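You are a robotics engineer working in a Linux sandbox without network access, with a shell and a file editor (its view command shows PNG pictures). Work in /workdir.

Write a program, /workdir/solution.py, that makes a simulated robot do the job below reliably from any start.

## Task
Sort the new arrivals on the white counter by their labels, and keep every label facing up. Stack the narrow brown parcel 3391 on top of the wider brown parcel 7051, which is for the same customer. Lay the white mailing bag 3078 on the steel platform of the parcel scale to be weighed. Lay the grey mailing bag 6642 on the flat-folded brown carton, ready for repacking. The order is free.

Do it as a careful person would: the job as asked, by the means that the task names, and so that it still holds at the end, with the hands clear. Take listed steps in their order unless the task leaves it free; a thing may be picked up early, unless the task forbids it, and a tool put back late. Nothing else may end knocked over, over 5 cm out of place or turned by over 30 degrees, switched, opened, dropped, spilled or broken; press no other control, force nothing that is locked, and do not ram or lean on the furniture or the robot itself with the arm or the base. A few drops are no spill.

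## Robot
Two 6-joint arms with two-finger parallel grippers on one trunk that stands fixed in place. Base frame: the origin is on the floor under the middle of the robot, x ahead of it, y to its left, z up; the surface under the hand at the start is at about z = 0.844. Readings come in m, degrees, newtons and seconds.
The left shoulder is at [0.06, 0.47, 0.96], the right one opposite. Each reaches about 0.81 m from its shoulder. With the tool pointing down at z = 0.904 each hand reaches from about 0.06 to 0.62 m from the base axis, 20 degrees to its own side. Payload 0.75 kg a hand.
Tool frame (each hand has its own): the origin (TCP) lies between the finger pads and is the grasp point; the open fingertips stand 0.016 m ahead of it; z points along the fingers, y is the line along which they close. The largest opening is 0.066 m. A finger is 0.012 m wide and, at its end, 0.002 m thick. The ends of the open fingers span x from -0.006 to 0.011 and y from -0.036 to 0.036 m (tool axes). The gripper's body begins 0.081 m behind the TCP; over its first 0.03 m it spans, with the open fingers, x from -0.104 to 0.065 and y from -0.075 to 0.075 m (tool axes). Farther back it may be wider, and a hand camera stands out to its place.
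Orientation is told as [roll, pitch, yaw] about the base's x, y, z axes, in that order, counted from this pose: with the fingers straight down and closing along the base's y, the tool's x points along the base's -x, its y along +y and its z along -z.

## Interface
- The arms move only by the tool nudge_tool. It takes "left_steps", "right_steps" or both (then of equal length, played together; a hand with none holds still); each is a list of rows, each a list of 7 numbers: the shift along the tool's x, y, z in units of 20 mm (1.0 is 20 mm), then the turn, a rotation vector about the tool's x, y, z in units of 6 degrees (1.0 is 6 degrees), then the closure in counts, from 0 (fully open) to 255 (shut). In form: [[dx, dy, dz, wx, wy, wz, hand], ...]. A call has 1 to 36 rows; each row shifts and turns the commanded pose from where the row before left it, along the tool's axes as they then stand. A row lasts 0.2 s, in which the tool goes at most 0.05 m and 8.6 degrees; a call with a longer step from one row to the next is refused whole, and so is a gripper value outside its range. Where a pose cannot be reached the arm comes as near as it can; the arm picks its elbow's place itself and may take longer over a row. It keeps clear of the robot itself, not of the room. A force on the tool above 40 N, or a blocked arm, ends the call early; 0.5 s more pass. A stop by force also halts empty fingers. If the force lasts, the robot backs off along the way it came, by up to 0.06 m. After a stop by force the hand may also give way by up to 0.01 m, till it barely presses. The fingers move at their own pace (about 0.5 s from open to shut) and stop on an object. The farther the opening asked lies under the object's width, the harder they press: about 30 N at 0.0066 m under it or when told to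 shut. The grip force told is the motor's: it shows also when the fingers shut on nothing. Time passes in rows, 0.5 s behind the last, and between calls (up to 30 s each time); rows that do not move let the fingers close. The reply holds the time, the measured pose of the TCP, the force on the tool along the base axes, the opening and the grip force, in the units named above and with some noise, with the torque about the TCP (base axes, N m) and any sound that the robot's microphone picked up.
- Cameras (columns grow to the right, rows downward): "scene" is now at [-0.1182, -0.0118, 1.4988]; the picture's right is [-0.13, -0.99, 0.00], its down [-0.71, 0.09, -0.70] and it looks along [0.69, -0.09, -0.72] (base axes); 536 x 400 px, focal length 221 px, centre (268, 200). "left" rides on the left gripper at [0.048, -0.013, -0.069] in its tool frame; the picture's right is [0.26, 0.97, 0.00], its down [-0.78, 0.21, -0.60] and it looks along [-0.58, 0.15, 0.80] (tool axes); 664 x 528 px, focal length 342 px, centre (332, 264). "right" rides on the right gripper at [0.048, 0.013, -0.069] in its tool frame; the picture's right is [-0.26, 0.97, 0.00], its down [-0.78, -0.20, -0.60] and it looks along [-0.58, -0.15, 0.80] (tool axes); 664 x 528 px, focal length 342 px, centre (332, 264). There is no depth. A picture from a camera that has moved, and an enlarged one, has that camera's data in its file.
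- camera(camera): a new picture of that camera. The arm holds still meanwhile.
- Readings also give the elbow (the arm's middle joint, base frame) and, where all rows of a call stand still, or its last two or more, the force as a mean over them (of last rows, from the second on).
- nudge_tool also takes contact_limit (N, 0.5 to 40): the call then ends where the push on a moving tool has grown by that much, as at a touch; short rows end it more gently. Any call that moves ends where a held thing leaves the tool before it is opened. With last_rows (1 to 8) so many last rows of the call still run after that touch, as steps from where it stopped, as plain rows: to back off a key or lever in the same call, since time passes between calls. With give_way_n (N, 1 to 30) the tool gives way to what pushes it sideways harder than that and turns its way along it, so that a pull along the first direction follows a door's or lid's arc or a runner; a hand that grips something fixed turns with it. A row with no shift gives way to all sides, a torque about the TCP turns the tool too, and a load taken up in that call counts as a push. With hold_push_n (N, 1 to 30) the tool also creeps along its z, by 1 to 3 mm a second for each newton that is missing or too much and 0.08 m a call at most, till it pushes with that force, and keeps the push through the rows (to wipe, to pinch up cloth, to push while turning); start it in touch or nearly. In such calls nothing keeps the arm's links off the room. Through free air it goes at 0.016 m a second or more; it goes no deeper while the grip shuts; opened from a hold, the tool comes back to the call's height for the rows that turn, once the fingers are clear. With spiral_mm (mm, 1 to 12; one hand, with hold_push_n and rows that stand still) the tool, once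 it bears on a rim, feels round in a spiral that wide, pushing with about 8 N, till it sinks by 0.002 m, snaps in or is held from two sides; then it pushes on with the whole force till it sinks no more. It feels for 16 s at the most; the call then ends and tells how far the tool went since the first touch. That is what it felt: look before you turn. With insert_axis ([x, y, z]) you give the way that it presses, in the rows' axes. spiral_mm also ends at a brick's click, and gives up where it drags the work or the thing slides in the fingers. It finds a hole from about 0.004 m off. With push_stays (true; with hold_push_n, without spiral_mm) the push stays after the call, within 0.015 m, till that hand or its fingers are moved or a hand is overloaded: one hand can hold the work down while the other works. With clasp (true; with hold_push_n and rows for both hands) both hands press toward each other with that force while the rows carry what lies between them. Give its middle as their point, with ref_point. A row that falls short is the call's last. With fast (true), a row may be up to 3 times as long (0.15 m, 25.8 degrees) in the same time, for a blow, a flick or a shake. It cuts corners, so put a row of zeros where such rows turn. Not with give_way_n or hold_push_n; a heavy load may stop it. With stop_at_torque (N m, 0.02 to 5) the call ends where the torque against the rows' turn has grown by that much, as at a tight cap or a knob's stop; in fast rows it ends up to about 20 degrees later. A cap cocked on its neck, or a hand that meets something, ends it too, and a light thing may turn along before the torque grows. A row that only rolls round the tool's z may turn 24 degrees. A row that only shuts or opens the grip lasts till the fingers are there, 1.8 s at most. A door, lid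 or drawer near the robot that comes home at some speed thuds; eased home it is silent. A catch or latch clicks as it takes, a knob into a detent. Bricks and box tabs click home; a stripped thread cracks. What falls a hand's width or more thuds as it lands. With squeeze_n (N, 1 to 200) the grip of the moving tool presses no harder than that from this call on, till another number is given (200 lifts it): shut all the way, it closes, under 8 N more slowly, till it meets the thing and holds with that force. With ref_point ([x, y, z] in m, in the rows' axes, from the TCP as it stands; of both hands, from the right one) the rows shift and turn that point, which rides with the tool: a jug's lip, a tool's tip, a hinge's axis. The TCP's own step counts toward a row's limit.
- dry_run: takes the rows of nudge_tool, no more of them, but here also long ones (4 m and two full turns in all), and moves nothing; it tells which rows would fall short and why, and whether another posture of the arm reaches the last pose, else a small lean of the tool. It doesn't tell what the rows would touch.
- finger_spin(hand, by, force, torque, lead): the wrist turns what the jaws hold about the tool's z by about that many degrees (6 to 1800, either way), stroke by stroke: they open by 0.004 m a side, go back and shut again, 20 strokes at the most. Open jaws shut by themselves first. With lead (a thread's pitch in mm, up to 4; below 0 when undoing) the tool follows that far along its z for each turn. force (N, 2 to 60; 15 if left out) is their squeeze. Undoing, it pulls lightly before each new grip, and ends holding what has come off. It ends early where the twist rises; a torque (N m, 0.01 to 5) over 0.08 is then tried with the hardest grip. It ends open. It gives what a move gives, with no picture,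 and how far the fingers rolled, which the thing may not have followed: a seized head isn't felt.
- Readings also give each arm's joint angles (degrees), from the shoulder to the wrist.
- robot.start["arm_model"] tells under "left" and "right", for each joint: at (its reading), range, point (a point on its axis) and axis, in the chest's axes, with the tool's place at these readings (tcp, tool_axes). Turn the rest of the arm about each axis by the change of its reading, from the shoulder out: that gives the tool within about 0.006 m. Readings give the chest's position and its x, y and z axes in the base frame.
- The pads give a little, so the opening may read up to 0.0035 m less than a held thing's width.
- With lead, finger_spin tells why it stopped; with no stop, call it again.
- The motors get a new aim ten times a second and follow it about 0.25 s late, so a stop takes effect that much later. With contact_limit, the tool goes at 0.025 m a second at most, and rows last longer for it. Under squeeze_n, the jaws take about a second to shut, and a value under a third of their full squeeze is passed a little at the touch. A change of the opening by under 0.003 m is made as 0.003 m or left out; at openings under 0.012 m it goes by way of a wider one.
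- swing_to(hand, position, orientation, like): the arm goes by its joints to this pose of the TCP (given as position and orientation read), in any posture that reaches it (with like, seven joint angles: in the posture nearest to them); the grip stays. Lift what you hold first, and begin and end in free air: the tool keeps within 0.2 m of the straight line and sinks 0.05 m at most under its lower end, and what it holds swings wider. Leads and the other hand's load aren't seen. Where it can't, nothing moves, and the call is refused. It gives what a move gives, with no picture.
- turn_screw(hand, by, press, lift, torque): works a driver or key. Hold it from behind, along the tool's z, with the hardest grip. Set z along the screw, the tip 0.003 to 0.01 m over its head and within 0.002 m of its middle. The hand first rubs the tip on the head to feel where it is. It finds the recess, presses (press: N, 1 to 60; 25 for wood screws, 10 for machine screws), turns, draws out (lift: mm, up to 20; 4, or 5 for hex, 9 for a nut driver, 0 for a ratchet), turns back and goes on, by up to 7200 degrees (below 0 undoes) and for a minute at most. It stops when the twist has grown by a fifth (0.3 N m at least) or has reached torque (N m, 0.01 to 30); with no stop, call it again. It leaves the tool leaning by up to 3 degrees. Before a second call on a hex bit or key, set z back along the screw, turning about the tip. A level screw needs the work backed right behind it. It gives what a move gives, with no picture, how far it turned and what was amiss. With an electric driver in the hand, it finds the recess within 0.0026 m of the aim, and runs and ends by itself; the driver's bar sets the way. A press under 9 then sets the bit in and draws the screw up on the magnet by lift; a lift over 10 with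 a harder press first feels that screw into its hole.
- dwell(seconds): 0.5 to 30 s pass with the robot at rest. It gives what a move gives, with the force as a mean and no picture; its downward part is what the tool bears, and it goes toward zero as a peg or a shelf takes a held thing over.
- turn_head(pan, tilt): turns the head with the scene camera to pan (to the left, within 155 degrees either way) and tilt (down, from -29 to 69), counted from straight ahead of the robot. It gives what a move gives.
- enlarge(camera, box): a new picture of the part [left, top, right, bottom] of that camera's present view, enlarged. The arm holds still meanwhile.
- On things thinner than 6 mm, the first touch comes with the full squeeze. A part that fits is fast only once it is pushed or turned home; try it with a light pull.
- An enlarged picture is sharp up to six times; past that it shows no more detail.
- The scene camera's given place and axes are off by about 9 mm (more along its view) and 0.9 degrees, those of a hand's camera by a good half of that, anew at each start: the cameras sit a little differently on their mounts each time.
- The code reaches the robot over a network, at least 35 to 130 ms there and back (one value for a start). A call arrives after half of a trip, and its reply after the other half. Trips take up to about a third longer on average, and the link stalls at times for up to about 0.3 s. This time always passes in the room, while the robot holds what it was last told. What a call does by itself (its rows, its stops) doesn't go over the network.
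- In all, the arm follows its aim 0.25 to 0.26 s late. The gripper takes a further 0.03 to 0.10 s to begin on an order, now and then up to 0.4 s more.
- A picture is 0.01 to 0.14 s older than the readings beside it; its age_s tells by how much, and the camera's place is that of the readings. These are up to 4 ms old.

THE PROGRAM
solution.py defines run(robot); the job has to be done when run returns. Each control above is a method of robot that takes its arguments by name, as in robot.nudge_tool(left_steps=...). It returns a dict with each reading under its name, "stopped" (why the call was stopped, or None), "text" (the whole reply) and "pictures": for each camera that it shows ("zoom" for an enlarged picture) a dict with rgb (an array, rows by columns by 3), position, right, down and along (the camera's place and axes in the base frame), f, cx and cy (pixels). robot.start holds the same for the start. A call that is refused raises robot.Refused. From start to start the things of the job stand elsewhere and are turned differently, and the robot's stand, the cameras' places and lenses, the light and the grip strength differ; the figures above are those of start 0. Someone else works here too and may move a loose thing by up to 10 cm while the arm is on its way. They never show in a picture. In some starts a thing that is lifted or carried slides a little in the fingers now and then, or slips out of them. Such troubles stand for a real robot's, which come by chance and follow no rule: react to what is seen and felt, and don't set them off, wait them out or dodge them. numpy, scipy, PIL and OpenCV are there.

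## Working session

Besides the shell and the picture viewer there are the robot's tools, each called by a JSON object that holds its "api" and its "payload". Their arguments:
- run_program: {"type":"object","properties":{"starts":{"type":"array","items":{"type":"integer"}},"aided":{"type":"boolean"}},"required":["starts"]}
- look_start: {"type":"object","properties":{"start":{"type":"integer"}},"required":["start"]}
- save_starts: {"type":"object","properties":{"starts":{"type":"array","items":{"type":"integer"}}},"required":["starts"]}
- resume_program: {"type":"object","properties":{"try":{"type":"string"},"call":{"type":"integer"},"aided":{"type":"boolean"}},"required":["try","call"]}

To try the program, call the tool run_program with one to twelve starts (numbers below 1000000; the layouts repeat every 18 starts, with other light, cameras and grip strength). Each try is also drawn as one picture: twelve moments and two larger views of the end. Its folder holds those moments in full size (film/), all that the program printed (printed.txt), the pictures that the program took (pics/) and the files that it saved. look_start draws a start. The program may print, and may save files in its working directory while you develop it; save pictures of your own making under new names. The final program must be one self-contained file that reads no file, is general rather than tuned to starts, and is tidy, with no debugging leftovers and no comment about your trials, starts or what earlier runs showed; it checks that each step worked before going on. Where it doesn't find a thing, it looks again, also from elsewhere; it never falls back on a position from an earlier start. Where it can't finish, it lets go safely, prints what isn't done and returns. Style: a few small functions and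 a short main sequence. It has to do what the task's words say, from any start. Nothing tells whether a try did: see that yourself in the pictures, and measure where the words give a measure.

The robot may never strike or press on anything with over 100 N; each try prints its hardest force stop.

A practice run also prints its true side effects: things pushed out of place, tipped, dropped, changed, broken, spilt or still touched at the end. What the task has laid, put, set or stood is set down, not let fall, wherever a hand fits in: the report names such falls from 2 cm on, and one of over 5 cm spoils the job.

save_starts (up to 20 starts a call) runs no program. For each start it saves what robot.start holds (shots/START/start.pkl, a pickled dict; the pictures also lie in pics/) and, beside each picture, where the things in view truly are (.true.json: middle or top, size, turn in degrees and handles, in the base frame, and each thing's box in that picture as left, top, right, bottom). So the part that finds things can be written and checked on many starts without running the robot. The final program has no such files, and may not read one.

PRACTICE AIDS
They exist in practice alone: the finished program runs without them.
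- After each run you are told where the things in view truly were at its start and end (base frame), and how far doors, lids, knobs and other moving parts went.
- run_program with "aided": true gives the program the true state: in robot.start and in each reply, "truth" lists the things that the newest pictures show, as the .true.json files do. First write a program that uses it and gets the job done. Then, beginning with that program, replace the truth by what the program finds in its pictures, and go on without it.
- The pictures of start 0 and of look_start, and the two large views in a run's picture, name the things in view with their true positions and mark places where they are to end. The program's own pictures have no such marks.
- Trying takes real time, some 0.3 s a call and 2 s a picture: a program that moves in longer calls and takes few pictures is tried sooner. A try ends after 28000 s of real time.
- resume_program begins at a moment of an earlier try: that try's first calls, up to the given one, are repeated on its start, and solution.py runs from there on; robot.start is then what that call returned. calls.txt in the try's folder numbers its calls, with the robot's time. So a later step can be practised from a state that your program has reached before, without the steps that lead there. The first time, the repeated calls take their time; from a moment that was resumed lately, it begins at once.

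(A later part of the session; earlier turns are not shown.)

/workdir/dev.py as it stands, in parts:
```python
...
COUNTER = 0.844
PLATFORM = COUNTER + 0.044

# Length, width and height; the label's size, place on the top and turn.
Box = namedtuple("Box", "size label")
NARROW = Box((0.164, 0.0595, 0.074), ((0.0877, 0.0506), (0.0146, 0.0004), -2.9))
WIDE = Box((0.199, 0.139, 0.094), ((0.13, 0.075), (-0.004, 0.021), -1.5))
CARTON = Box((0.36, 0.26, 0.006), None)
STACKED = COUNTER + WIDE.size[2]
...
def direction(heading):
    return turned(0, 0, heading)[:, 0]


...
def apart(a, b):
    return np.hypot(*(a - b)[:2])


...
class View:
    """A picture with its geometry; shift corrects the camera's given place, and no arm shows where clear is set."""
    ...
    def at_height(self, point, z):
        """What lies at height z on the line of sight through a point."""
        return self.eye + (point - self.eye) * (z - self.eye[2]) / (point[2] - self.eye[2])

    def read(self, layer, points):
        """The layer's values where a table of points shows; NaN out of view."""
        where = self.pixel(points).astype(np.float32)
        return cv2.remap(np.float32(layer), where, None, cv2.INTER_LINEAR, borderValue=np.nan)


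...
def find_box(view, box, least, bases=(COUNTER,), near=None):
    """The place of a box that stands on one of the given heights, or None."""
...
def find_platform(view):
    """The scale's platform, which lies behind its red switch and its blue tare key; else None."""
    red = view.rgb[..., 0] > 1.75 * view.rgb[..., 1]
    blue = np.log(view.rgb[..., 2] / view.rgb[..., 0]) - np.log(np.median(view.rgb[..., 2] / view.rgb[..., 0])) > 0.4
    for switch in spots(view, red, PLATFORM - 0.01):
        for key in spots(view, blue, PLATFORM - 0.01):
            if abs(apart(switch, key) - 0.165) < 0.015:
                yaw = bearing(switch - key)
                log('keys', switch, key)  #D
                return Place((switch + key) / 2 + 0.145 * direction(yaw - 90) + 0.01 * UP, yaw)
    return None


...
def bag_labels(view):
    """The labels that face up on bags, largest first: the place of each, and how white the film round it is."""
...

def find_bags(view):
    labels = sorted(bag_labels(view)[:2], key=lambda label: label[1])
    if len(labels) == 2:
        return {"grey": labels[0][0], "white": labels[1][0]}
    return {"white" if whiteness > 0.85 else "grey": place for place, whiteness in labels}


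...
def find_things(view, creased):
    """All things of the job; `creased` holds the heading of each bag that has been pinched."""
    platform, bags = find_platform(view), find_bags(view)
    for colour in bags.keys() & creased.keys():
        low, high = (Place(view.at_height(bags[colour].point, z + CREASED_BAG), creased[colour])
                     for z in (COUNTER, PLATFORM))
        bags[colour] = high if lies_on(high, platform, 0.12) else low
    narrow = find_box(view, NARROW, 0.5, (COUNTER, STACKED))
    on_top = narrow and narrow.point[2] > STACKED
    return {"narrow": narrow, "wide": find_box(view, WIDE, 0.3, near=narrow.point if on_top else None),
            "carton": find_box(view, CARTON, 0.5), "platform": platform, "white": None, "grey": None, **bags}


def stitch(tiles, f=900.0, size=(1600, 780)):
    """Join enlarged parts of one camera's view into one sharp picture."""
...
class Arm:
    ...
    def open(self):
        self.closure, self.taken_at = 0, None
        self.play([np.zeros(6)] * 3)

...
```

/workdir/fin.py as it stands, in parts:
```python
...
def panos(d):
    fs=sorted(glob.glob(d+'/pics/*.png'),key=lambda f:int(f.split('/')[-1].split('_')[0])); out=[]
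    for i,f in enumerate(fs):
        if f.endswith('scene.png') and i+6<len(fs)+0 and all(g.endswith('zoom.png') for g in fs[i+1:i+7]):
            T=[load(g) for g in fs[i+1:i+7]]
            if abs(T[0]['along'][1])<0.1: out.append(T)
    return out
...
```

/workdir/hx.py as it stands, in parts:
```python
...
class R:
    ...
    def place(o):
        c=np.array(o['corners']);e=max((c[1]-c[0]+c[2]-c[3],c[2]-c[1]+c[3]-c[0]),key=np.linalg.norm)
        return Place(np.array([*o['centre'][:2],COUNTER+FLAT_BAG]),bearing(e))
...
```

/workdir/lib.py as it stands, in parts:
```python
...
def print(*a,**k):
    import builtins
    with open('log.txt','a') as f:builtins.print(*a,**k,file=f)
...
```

View /workdir/v/a.png

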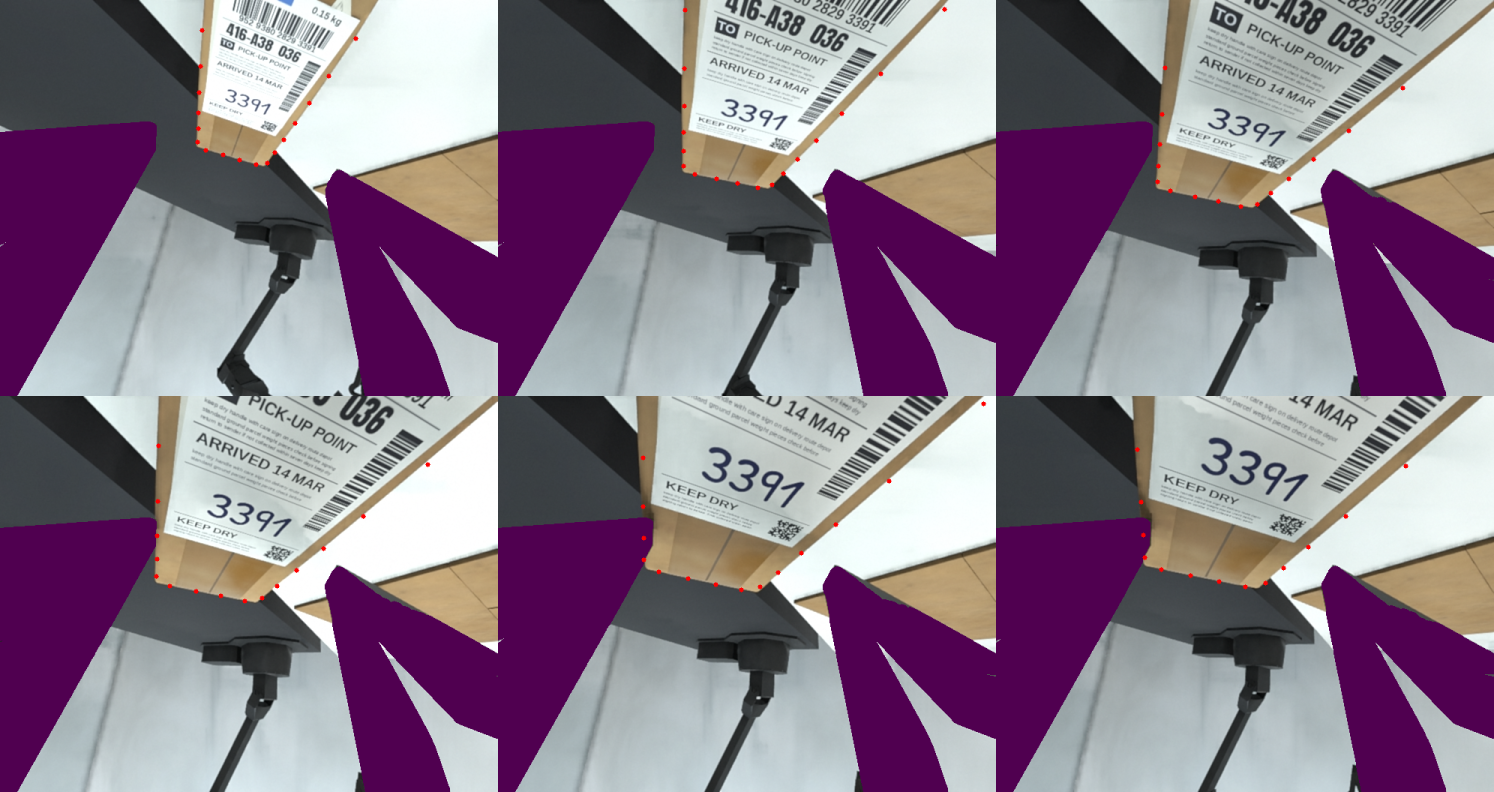

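```bash
cd /workdir && nproc && cat > t8.py <<'E'
import sys,glob,json,numpy as np,cv2
import dev,fin
from dev import *
dev.log=lambda *a:None
from multiprocessing import Pool
def job(d):
    out=[]
    for i,T in enumerate(fin.panos(d)):
        for t in T: t['rgb']=t['rgb'][...,::-1].copy()
        v=View(stitch(T));L=bag_labels(v);B=find_bags(v)
        ok=len(L)==2 and B['white'].point[1]>0.05 and B['grey'].point[1]<-0.1
        if not ok: out.append(f"{d} {i} {[(np.round(p.point[:2],2).tolist(),round(float(w),2)) for p,w in L]}")
    return out,i+1
if __name__=='__main__':
    ds=[d for r in sys.argv[1:] for d in sorted(glob.glob(f'runs/{r}_start*'))]
    n=0
    for o,k in Pool(4).map(job,ds):
        n+=k
        for l in o:print(l)
    print(n,'panoramas')
E
time python3 t8.py 023 025 035
```

```text
2
runs/025_start11 0 [([0.59, 0.25], 0.96), ([0.62, -0.26], 0.52), ([0.22, 0.28], 0.68)]
runs/025_start11 1 [([0.59, 0.25], 0.96), ([0.62, -0.26], 0.52), ([0.22, 0.28], 0.72)]
runs/025_start13 0 [([0.61, -0.29], 0.51), ([0.6, 0.23], 0.96), ([0.36, 0.1], 0.67)]
runs/025_start4 0 [([0.64, 0.17], 0.97), ([0.66, -0.36], 0.51), ([0.25, 0.2], 0.76)]
runs/025_start4 1 [([0.64, 0.17], 0.97), ([0.66, -0.36], 0.51), ([0.25, 0.2], 0.76)]
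runs/035_start110 0 [([0.68, -0.38], 0.51), ([0.65, 0.17], 0.98), ([0.25, 0.19], 0.73)]
runs/035_start110 2 [([0.68, -0.38], 0.5), ([0.39, 0.23], 0.95), ([0.27, 0.19], 1.26)]
runs/035_start115 0 [([0.67, -0.24], 0.5), ([0.63, 0.29], 0.97), ([0.51, 0.06], 0.86)]
runs/035_start116 7 [([0.64, -0.33], 0.53), ([0.43, 0.26], 0.96), ([0.22, 0.21], 0.77)]
120 panoramas
real	0m16.356s
user	0m30.370s
sys	0m0.942s
```

```bash
cd /workdir && python3 - <<'E'
s=open('dev.py').read()
def rep(a,b):
    global s
    assert s.count(a)==1,(s.count(a),a)
    s=s.replace(a,b)
rep('''def find_bags(view):
    labels = sorted(bag_labels(view)[:2], key=lambda label: label[1])
''','''def find_bags(view, other_print):
    """The bags by their colour; print at the other points is none of theirs."""
    labels = [(place, whiteness) for place, whiteness in bag_labels(view)
              if all(apart(view.at_height(place.point, point[2]), point) > 0.07 for point in other_print)]
    labels = sorted(labels[:2], key=lambda label: label[1])
''')
rep('''    platform, bags = find_platform(view), find_bags(view)
    for colour''','''    narrow = find_box(view, NARROW, 0.5, (COUNTER, STACKED))
    on_top = narrow and narrow.point[2] > STACKED
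    wide = find_box(view, WIDE, 0.3, near=narrow.point if on_top else None)
    platform = find_platform(view)
    display = [platform.point + KEYS_AHEAD * direction(platform.yaw + 90)] if platform else []
    bags = find_bags(view, display + [parcel.point for parcel in (narrow, wide) if parcel])
    for colour''')
rep('''    narrow = find_box(view, NARROW, 0.5, (COUNTER, STACKED))
    on_top = narrow and narrow.point[2] > STACKED
    return {"narrow": narrow, "wide": find_box(view, WIDE, 0.3, near=narrow.point if on_top else None),
            "carton": find_box(view, CARTON, 0.5), "platform": platform, "white": None, "grey": None, **bags}
''','''    return {"narrow": narrow, "wide": wide, "white": bags.get("white"), "platform": platform,
            "grey": bags.get("grey"), "carton": find_box(view, CARTON, 0.5)}
''')
rep("0.145 * direction(yaw - 90)","KEYS_AHEAD * direction(yaw - 90)")
rep('''PLATFORM = COUNTER + 0.044
''','''PLATFORM = COUNTER + 0.044
# From the middle of the scale's platform to the row of its keys and display.
KEYS_AHEAD = 0.145
''')
open('dev.py','w').write(s)
E
cp dev.py solution.py; python3 -c "import dev"
```

```text
(no output)
```

{"api": "run_program", "payload": {"starts": [111,113,116,117,118,119,120,121,122,123,124,125]}}

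```text
start 111: the program ran to its end; ended at 150 s after 127 calls; force stops 0; side effects: none; picture: runs/036_start111/film.png
truly, at the start (base frame, m): parcel middle [0.308, 0.119, 0.881], turned -46.0 degrees; parcel middle [0.656, 0.138, 0.891], turned 90.0 degrees; mailing bag middle [0.624, 0.349, 0.854]; scale platform top [0.399, 0.38, 0.888], turned -90.0 degrees; mailing bag middle [0.639, -0.183, 0.854]; flat-folded carton middle [0.421, -0.277, 0.847], turned 114.0 degrees; scale tare key middle [0.254, 0.3, 0.877], slid to -0.0 (shut 0.0, open 0.002); parcel scale middle [0.37, 0.38, 0.866], turned -90.0 degrees; scale power switch middle [0.255, 0.465, 0.879], turned to 12.0 degrees (shut -12.0, open 12.0)
truly, at the end (base frame, m): parcel middle [0.658, 0.127, 0.976], turned 66.0 degrees; parcel middle [0.656, 0.138, 0.891], turned 90.0 degrees; mailing bag middle [0.399, 0.371, 0.908]; mailing bag middle [0.414, -0.269, 0.878]; flat-folded carton middle [0.421, -0.277, 0.847], turned 114.0 degrees; scale power switch middle [0.255, 0.465, 0.879], turned to 12.0 degrees (shut -12.0, open 12.0); parcel scale middle [0.37, 0.38, 0.866], turned -90.0 degrees; scale tare key middle [0.254, 0.3, 0.877], slid to -0.0 (shut 0.0, open 0.002)
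truly, parts that move: scale tare key slides from 0 (shut) to 2 (open) mm: -0 at the start, -0 to -0 on the way, -0 at the end; scale power switch turns from -12 (shut) to 12 (open) degrees: 12 at the start, 12 to 12 on the way, 12 at the end
All sorted.

start 113: the program ran to its end; ended at 147 s after 126 calls; force stops 0; side effects: none; picture: runs/036_start113/film.png
truly, at the start (base frame, m): parcel middle [0.369, 0.084, 0.881], turned 74.0 degrees; parcel middle [0.651, 0.141, 0.891], turned 88.0 degrees; mailing bag middle [0.674, 0.348, 0.854]; scale platform top [0.449, 0.38, 0.888], turned -90.0 degrees; mailing bag middle [0.688, -0.182, 0.855]; flat-folded carton middle [0.46, -0.226, 0.847], turned -86.0 degrees; scale tare key middle [0.304, 0.3, 0.877], slid to -0.0 (shut 0.0, open 0.002); parcel scale middle [0.42, 0.38, 0.866], turned -90.0 degrees; scale power switch middle [0.305, 0.465, 0.879], turned to 12.0 degrees (shut -12.0, open 12.0)
truly, at the end (base frame, m): parcel middle [0.654, 0.144, 0.976], turned 61.0 degrees; parcel middle [0.651, 0.141, 0.891], turned 88.0 degrees; mailing bag middle [0.474, 0.387, 0.909]; scale platform top [0.449, 0.38, 0.888], turned -90.0 degrees; mailing bag middle [0.484, -0.201, 0.896]; flat-folded carton middle [0.46, -0.226, 0.847], turned -86.0 degrees; scale power switch middle [0.305, 0.465, 0.879], turned to 12.0 degrees (shut -12.0, open 12.0); scale tare key middle [0.304, 0.3, 0.877], slid to -0.0 (shut 0.0, open 0.002); parcel scale middle [0.42, 0.38, 0.866], turned -90.0 degrees
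truly, parts that move: scale tare key slides from 0 (shut) to 2 (open) mm: -0 at the start, -0 to -0 on the way, -0 at the end; scale power switch turns from -12 (shut) to 12 (open) degrees: 12 at the start, 12 to 12 on the way, 12 at the end
All sorted.

start 116: the program ran to its end; ended at 225 s after 191 calls; force stops 0; side effects: none; picture: runs/036_start116/film.png
truly, at the start (base frame, m): parcel middle [0.395, -0.016, 0.881], turned 44.0 degrees; parcel middle [0.619, -0.05, 0.891], turned 52.0 degrees; mailing bag middle [0.624, 0.198, 0.854]; scale platform top [0.399, 0.23, 0.888], turned -90.0 degrees; mailing bag middle [0.641, -0.33, 0.857]; flat-folded carton middle [0.38, -0.37, 0.847], turned -90.0 degrees; scale tare key middle [0.254, 0.15, 0.877], slid to -0.0 (shut 0.0, open 0.002); parcel scale middle [0.37, 0.23, 0.866], turned -90.0 degrees; scale power switch middle [0.255, 0.315, 0.879], turned to 12.0 degrees (shut -12.0, open 12.0)
truly, at the end (base frame, m): parcel middle [0.61, -0.044, 0.976], turned -64.0 degrees; parcel middle [0.619, -0.05, 0.891], turned 52.0 degrees; mailing bag middle [0.368, 0.229, 0.903]; scale platform top [0.399, 0.23, 0.888], turned -90.0 degrees; mailing bag middle [0.389, -0.372, 0.878]; flat-folded carton middle [0.38, -0.37, 0.847], turned -90.0 degrees; scale power switch middle [0.255, 0.315, 0.879], turned to 12.0 degrees (shut -12.0, open 12.0); parcel scale middle [0.37, 0.23, 0.866], turned -90.0 degrees; scale tare key middle [0.254, 0.15, 0.877], slid to -0.0 (shut 0.0, open 0.002)
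truly, parts that move: scale tare key slides from 0 (shut) to 2 (open) mm: -0 at the start, -0 to -0 on the way, -0 at the end; scale power switch turns from -12 (shut) to 12 (open) degrees: 12 at the start, 12 to 12 on the way, 12 at the end
Looking again: a finger landed on the narrow parcel
Looking again: a finger landed on the narrow parcel
All sorted.

start 117: the program ran to its end; ended at 149 s after 121 calls; force stops 0; side effects: none; picture: runs/036_start117/film.png
truly, at the start (base frame, m): parcel middle [0.395, 0.002, 0.881], turned -148.0 degrees; parcel middle [0.649, 0.04, 0.891], turned 95.0 degrees; mailing bag middle [0.624, 0.249, 0.854]; scale platform top [0.399, 0.28, 0.888], turned -90.0 degrees; mailing bag middle [0.638, -0.282, 0.855]; flat-folded carton middle [0.4, -0.317, 0.847], turned 93.0 degrees; scale tare key middle [0.254, 0.2, 0.877], slid to -0.0 (shut 0.0, open 0.002); parcel scale middle [0.37, 0.28, 0.866], turned -90.0 degrees; scale power switch middle [0.255, 0.365, 0.879], turned to 12.0 degrees (shut -12.0, open 12.0)
truly, at the end (base frame, m): parcel middle [0.654, 0.031, 0.976], turned -125.0 degrees; parcel middle [0.649, 0.04, 0.891], turned 95.0 degrees; mailing bag middle [0.408, 0.281, 0.911]; mailing bag middle [0.399, -0.311, 0.878]; flat-folded carton middle [0.4, -0.317, 0.847], turned 93.0 degrees; scale power switch middle [0.255, 0.365, 0.879], turned to 12.0 degrees (shut -12.0, open 12.0); parcel scale middle [0.37, 0.28, 0.866], turned -90.0 degrees; scale tare key middle [0.254, 0.2, 0.877], slid to -0.0 (shut 0.0, open 0.002)
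truly, parts that move: scale tare key slides from 0 (shut) to 2 (open) mm: -0 at the start, -0 to -0 on the way, -0 at the end; scale power switch turns from -12 (shut) to 12 (open) degrees: 12 at the start, 12 to 12 on the way, 12 at the end
All sorted.

start 118: the program ran to its end; ended at 158 s after 125 calls; force stops 0; side effects: none; picture: runs/036_start118/film.png
truly, at the start (base frame, m): parcel middle [0.322, 0.017, 0.881], turned -62.0 degrees; parcel middle [0.623, 0.003, 0.891], turned 114.0 degrees; mailing bag middle [0.624, 0.249, 0.854]; scale platform top [0.399, 0.28, 0.888], turned -90.0 degrees; mailing bag middle [0.639, -0.285, 0.855]; flat-folded carton middle [0.427, -0.333, 0.847], turned -91.0 degrees; scale tare key middle [0.254, 0.2, 0.877], slid to -0.0 (shut 0.0, open 0.002); parcel scale middle [0.37, 0.28, 0.866], turned -90.0 degrees; scale power switch middle [0.255, 0.365, 0.879], turned to 12.0 degrees (shut -12.0, open 12.0)
truly, at the end (base frame, m): parcel middle [0.623, 0.005, 0.976], turned -52.0 degrees; parcel middle [0.623, 0.003, 0.891], turned 114.0 degrees; mailing bag middle [0.415, 0.291, 0.909]; scale platform top [0.399, 0.28, 0.888], turned -90.0 degrees; mailing bag middle [0.428, -0.314, 0.875]; flat-folded carton middle [0.427, -0.333, 0.847], turned -91.0 degrees; scale power switch middle [0.255, 0.365, 0.879], turned to 12.0 degrees (shut -12.0, open 12.0); parcel scale middle [0.37, 0.28, 0.866], turned -90.0 degrees; scale tare key middle [0.254, 0.2, 0.877], slid to -0.0 (shut 0.0, open 0.002)
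truly, parts that move: scale tare key slides from 0 (shut) to 2 (open) mm: -0 at the start, -0 to -0 on the way, -0 at the end; scale power switch turns from -12 (shut) to 12 (open) degrees: 12 at the start, 12 to 12 on the way, 12 at the end
All sorted.

start 119: the program ran to its end; ended at 154 s after 128 calls; force stops 0; side effects: none; picture: runs/036_start119/film.png
truly, at the start (base frame, m): parcel middle [0.321, 0.032, 0.881], turned 0.0 degrees; parcel middle [0.555, 0.028, 0.891], turned -75.0 degrees; mailing bag middle [0.624, 0.248, 0.854]; scale platform top [0.399, 0.28, 0.888], turned -90.0 degrees; mailing bag middle [0.641, -0.28, 0.857]; flat-folded carton middle [0.38, -0.32, 0.847], turned -90.0 degrees; scale tare key middle [0.254, 0.2, 0.877], slid to -0.0 (shut 0.0, open 0.002); parcel scale middle [0.37, 0.28, 0.866], turned -90.0 degrees; scale power switch middle [0.255, 0.365, 0.879], turned to 12.0 degrees (shut -12.0, open 12.0)
truly, at the end (base frame, m): parcel middle [0.549, 0.042, 0.976], turned 64.0 degrees; parcel middle [0.555, 0.028, 0.891], turned -75.0 degrees; mailing bag middle [0.389, 0.272, 0.912]; mailing bag middle [0.383, -0.301, 0.886]; flat-folded carton middle [0.38, -0.32, 0.847], turned -90.0 degrees; scale power switch middle [0.255, 0.365, 0.879], turned to 12.0 degrees (shut -12.0, open 12.0); parcel scale middle [0.37, 0.28, 0.866], turned -90.0 degrees; scale tare key middle [0.254, 0.2, 0.877], slid to -0.0 (shut 0.0, open 0.002)
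truly, parts that move: scale tare key slides from 0 (shut) to 2 (open) mm: -0 at the start, -0 to -0 on the way, -0 at the end; scale power switch turns from -12 (shut) to 12 (open) degrees: 12 at the start, 12 to 12 on the way, 12 at the end
All sorted.

start 120: the program ran to its end; ended at 175 s after 151 calls; force stops 0; side effects: none; picture: runs/036_start120/film.png
truly, at the start (base frame, m): parcel middle [0.321, 0.046, 0.881], turned 17.0 degrees; parcel middle [0.575, 0.01, 0.891], turned -125.0 degrees; mailing bag middle [0.624, 0.249, 0.854]; scale platform top [0.399, 0.28, 0.888], turned -90.0 degrees; mailing bag middle [0.638, -0.282, 0.855]; flat-folded carton middle [0.412, -0.315, 0.847], turned 95.0 degrees; scale tare key middle [0.254, 0.2, 0.877], slid to -0.0 (shut 0.0, open 0.002); parcel scale middle [0.37, 0.28, 0.866], turned -90.0 degrees; scale power switch middle [0.255, 0.365, 0.879], turned to 12.0 degrees (shut -12.0, open 12.0)
truly, at the end (base frame, m): parcel middle [0.576, 0.016, 0.976], turned 56.0 degrees; parcel middle [0.575, 0.01, 0.891], turned -125.0 degrees; mailing bag middle [0.4, 0.27, 0.908]; scale platform top [0.399, 0.28, 0.888], turned -90.0 degrees; mailing bag middle [0.401, -0.316, 0.873]; flat-folded carton middle [0.412, -0.315, 0.847], turned 95.0 degrees; scale power switch middle [0.255, 0.365, 0.879], turned to 12.0 degrees (shut -12.0, open 12.0); parcel scale middle [0.37, 0.28, 0.866], turned -90.0 degrees; scale tare key middle [0.254, 0.2, 0.877], slid to -0.0 (shut 0.0, open 0.002)
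truly, parts that move: scale tare key slides from 0 (shut) to 2 (open) mm: -0 at the start, -0 to -0 on the way, -0 at the end; scale power switch turns from -12 (shut) to 12 (open) degrees: 12 at the start, 12 to 12 on the way, 12 at the end
Looking again: the narrow parcel is not under the hand
All sorted.

start 121: the program ran to its end; ended at 154 s after 130 calls; force stops 0; side effects: none; picture: runs/036_start121/film.png
truly, at the start (base frame, m): parcel middle [0.32, 0.077, 0.881], turned -59.0 degrees; parcel middle [0.563, 0.009, 0.891], turned -94.0 degrees; mailing bag middle [0.624, 0.248, 0.854]; scale platform top [0.399, 0.28, 0.888], turned -90.0 degrees; mailing bag middle [0.638, -0.283, 0.855]; flat-folded carton middle [0.417, -0.352, 0.847], turned -79.0 degrees; scale tare key middle [0.254, 0.2, 0.877], slid to -0.0 (shut 0.0, open 0.002); parcel scale middle [0.37, 0.28, 0.866], turned -90.0 degrees; scale power switch middle [0.255, 0.365, 0.879], turned to 12.0 degrees (shut -12.0, open 12.0)
truly, at the end (base frame, m): parcel middle [0.565, 0.015, 0.976], turned -69.0 degrees; parcel middle [0.563, 0.009, 0.891], turned -94.0 degrees; mailing bag middle [0.383, 0.274, 0.909]; scale platform top [0.399, 0.28, 0.888], turned -90.0 degrees; mailing bag middle [0.41, -0.333, 0.874]; flat-folded carton middle [0.417, -0.352, 0.847], turned -79.0 degrees; scale power switch middle [0.255, 0.365, 0.879], turned to 12.0 degrees (shut -12.0, open 12.0); parcel scale middle [0.37, 0.28, 0.866], turned -90.0 degrees; scale tare key middle [0.254, 0.2, 0.877], slid to -0.0 (shut 0.0, open 0.002)
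truly, parts that move: scale tare key slides from 0 (shut) to 2 (open) mm: -0 at the start, -0 to -0 on the way, -0 at the end; scale power switch turns from -12 (shut) to 12 (open) degrees: 12 at the start, 12 to 12 on the way, 12 at the end
All sorted.

start 122: the program ran to its end; ended at 172 s after 148 calls; force stops 0; side effects: none; picture: runs/036_start122/film.png
truly, at the start (base frame, m): parcel middle [0.317, 0.005, 0.881], turned -75.0 degrees; parcel middle [0.55, 0.024, 0.891], turned 98.0 degrees; mailing bag middle [0.624, 0.248, 0.854]; scale platform top [0.399, 0.28, 0.888], turned -90.0 degrees; mailing bag middle [0.638, -0.282, 0.855]; flat-folded carton middle [0.368, -0.382, 0.847], turned 91.0 degrees; scale tare key middle [0.254, 0.2, 0.877], slid to -0.0 (shut 0.0, open 0.002); parcel scale middle [0.37, 0.28, 0.866], turned -90.0 degrees; scale power switch middle [0.255, 0.365, 0.879], turned to 12.0 degrees (shut -12.0, open 12.0)
truly, at the end (base frame, m): parcel middle [0.564, 0.025, 0.976], turned -50.0 degrees; parcel middle [0.55, 0.024, 0.891], turned 98.0 degrees; mailing bag middle [0.401, 0.275, 0.908]; scale platform top [0.399, 0.28, 0.888], turned -90.0 degrees; mailing bag middle [0.367, -0.371, 0.868]; flat-folded carton middle [0.368, -0.382, 0.847], turned 91.0 degrees; scale power switch middle [0.255, 0.365, 0.879], turned to 12.0 degrees (shut -12.0, open 12.0); parcel scale middle [0.37, 0.28, 0.866], turned -90.0 degrees; scale tare key middle [0.254, 0.2, 0.877], slid to -0.0 (shut 0.0, open 0.002)
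truly, parts that move: scale tare key slides from 0 (shut) to 2 (open) mm: -0 at the start, -0 to -0 on the way, -0 at the end; scale power switch turns from -12 (shut) to 12 (open) degrees: 12 at the start, 12 to 12 on the way, 12 at the end
Looking again: the narrow parcel is not under the hand
All sorted.

start 123: the program ran to its end; ended at 158 s after 130 calls; force stops 0; side effects: none; picture: runs/036_start123/film.png
truly, at the start (base frame, m): parcel middle [0.398, 0.061, 0.881], turned -33.0 degrees; parcel middle [0.656, 0.034, 0.891], turned 74.0 degrees; mailing bag middle [0.624, 0.249, 0.854]; scale platform top [0.399, 0.28, 0.888], turned -90.0 degrees; mailing bag middle [0.638, -0.282, 0.855]; flat-folded carton middle [0.407, -0.285, 0.847], turned -83.0 degrees; scale tare key middle [0.254, 0.2, 0.877], slid to -0.0 (shut 0.0, open 0.002); parcel scale middle [0.37, 0.28, 0.866], turned -90.0 degrees; scale power switch middle [0.255, 0.365, 0.879], turned to 12.0 degrees (shut -12.0, open 12.0)
truly, at the end (base frame, m): parcel middle [0.65, 0.038, 0.976], turned 57.0 degrees; parcel middle [0.656, 0.034, 0.891], turned 74.0 degrees; mailing bag middle [0.382, 0.274, 0.911]; scale platform top [0.399, 0.28, 0.888], turned -90.0 degrees; mailing bag middle [0.4, -0.283, 0.875]; flat-folded carton middle [0.407, -0.285, 0.847], turned -84.0 degrees; scale power switch middle [0.255, 0.365, 0.879], turned to 12.0 degrees (shut -12.0, open 12.0); parcel scale middle [0.37, 0.28, 0.866], turned -90.0 degrees; scale tare key middle [0.254, 0.2, 0.877], slid to -0.0 (shut 0.0, open 0.002)
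truly, parts that move: scale tare key slides from 0 (shut) to 2 (open) mm: -0 at the start, -0 to -0 on the way, -0 at the end; scale power switch turns from -12 (shut) to 12 (open) degrees: 12 at the start, 12 to 12 on the way, 12 at the end
All sorted.

start 124: the program ran to its end; ended at 159 s after 135 calls; force stops 0; side effects: none; picture: runs/036_start124/film.png
truly, at the start (base frame, m): parcel middle [0.31, 0.034, 0.881], turned -131.0 degrees; parcel middle [0.547, 0.013, 0.891], turned -10.0 degrees; mailing bag middle [0.624, 0.248, 0.854]; scale platform top [0.399, 0.28, 0.888], turned -90.0 degrees; mailing bag middle [0.638, -0.282, 0.855]; flat-folded carton middle [0.401, -0.331, 0.847], turned 106.0 degrees; scale tare key middle [0.254, 0.2, 0.877], slid to -0.0 (shut 0.0, open 0.002); parcel scale middle [0.37, 0.28, 0.866], turned -90.0 degrees; scale power switch middle [0.255, 0.365, 0.879], turned to 12.0 degrees (shut -12.0, open 12.0)
truly, at the end (base frame, m): parcel middle [0.557, 0.02, 0.976], turned -156.0 degrees; parcel middle [0.547, 0.013, 0.891], turned -10.0 degrees; mailing bag middle [0.407, 0.278, 0.908]; scale platform top [0.399, 0.28, 0.888], turned -90.0 degrees; mailing bag middle [0.414, -0.316, 0.876]; flat-folded carton middle [0.401, -0.331, 0.847], turned 106.0 degrees; scale power switch middle [0.255, 0.365, 0.879], turned to 12.0 degrees (shut -12.0, open 12.0); parcel scale middle [0.37, 0.28, 0.866], turned -90.0 degrees; scale tare key middle [0.254, 0.2, 0.877], slid to -0.0 (shut 0.0, open 0.002)
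truly, parts that move: scale tare key slides from 0 (shut) to 2 (open) mm: -0 at the start, -0 to -0 on the way, -0 at the end; scale power switch turns from -12 (shut) to 12 (open) degrees: 12 at the start, 12 to 12 on the way, 12 at the end
All sorted.

start 125: the program ran to its end; ended at 196 s after 157 calls; force stops 0; side effects: none; picture: runs/036_start125/film.png
truly, at the start (base frame, m): parcel middle [0.409, -0.015, 0.881], turned -24.0 degrees; parcel middle [0.63, 0.013, 0.891], turned 10.0 degrees; mailing bag middle [0.674, 0.248, 0.854]; scale platform top [0.449, 0.28, 0.888], turned -90.0 degrees; mailing bag middle [0.689, -0.283, 0.855]; flat-folded carton middle [0.467, -0.418, 0.847], turned -95.0 degrees; scale tare key middle [0.304, 0.2, 0.877], slid to -0.0 (shut 0.0, open 0.002); parcel scale middle [0.42, 0.28, 0.866], turned -90.0 degrees; scale power switch middle [0.305, 0.365, 0.879], turned to 12.0 degrees (shut -12.0, open 12.0)
truly, at the end (base frame, m): parcel middle [0.635, 0.009, 0.976], turned 51.0 degrees; parcel middle [0.63, 0.013, 0.891], turned 10.0 degrees; mailing bag middle [0.443, 0.275, 0.906]; scale platform top [0.449, 0.28, 0.888], turned -90.0 degrees; mailing bag middle [0.456, -0.414, 0.876]; flat-folded carton middle [0.462, -0.422, 0.847], turned -93.0 degrees; scale power switch middle [0.305, 0.365, 0.879], turned to 12.0 degrees (shut -12.0, open 12.0); parcel scale middle [0.42, 0.28, 0.866], turned -90.0 degrees; scale tare key middle [0.304, 0.2, 0.877], slid to -0.0 (shut 0.0, open 0.002)
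truly, parts that move: scale tare key slides from 0 (shut) to 2 (open) mm: -0 at the start, -0 to -0 on the way, -0 at the end; scale power switch turns from -12 (shut) to 12 (open) degrees: 12 at the start, 12 to 12 on the way, 12 at the end
Looking again: stopped in row 15 (right hand): the held thing left the tool; the commanded pose is now the measured one
All sorted.
```

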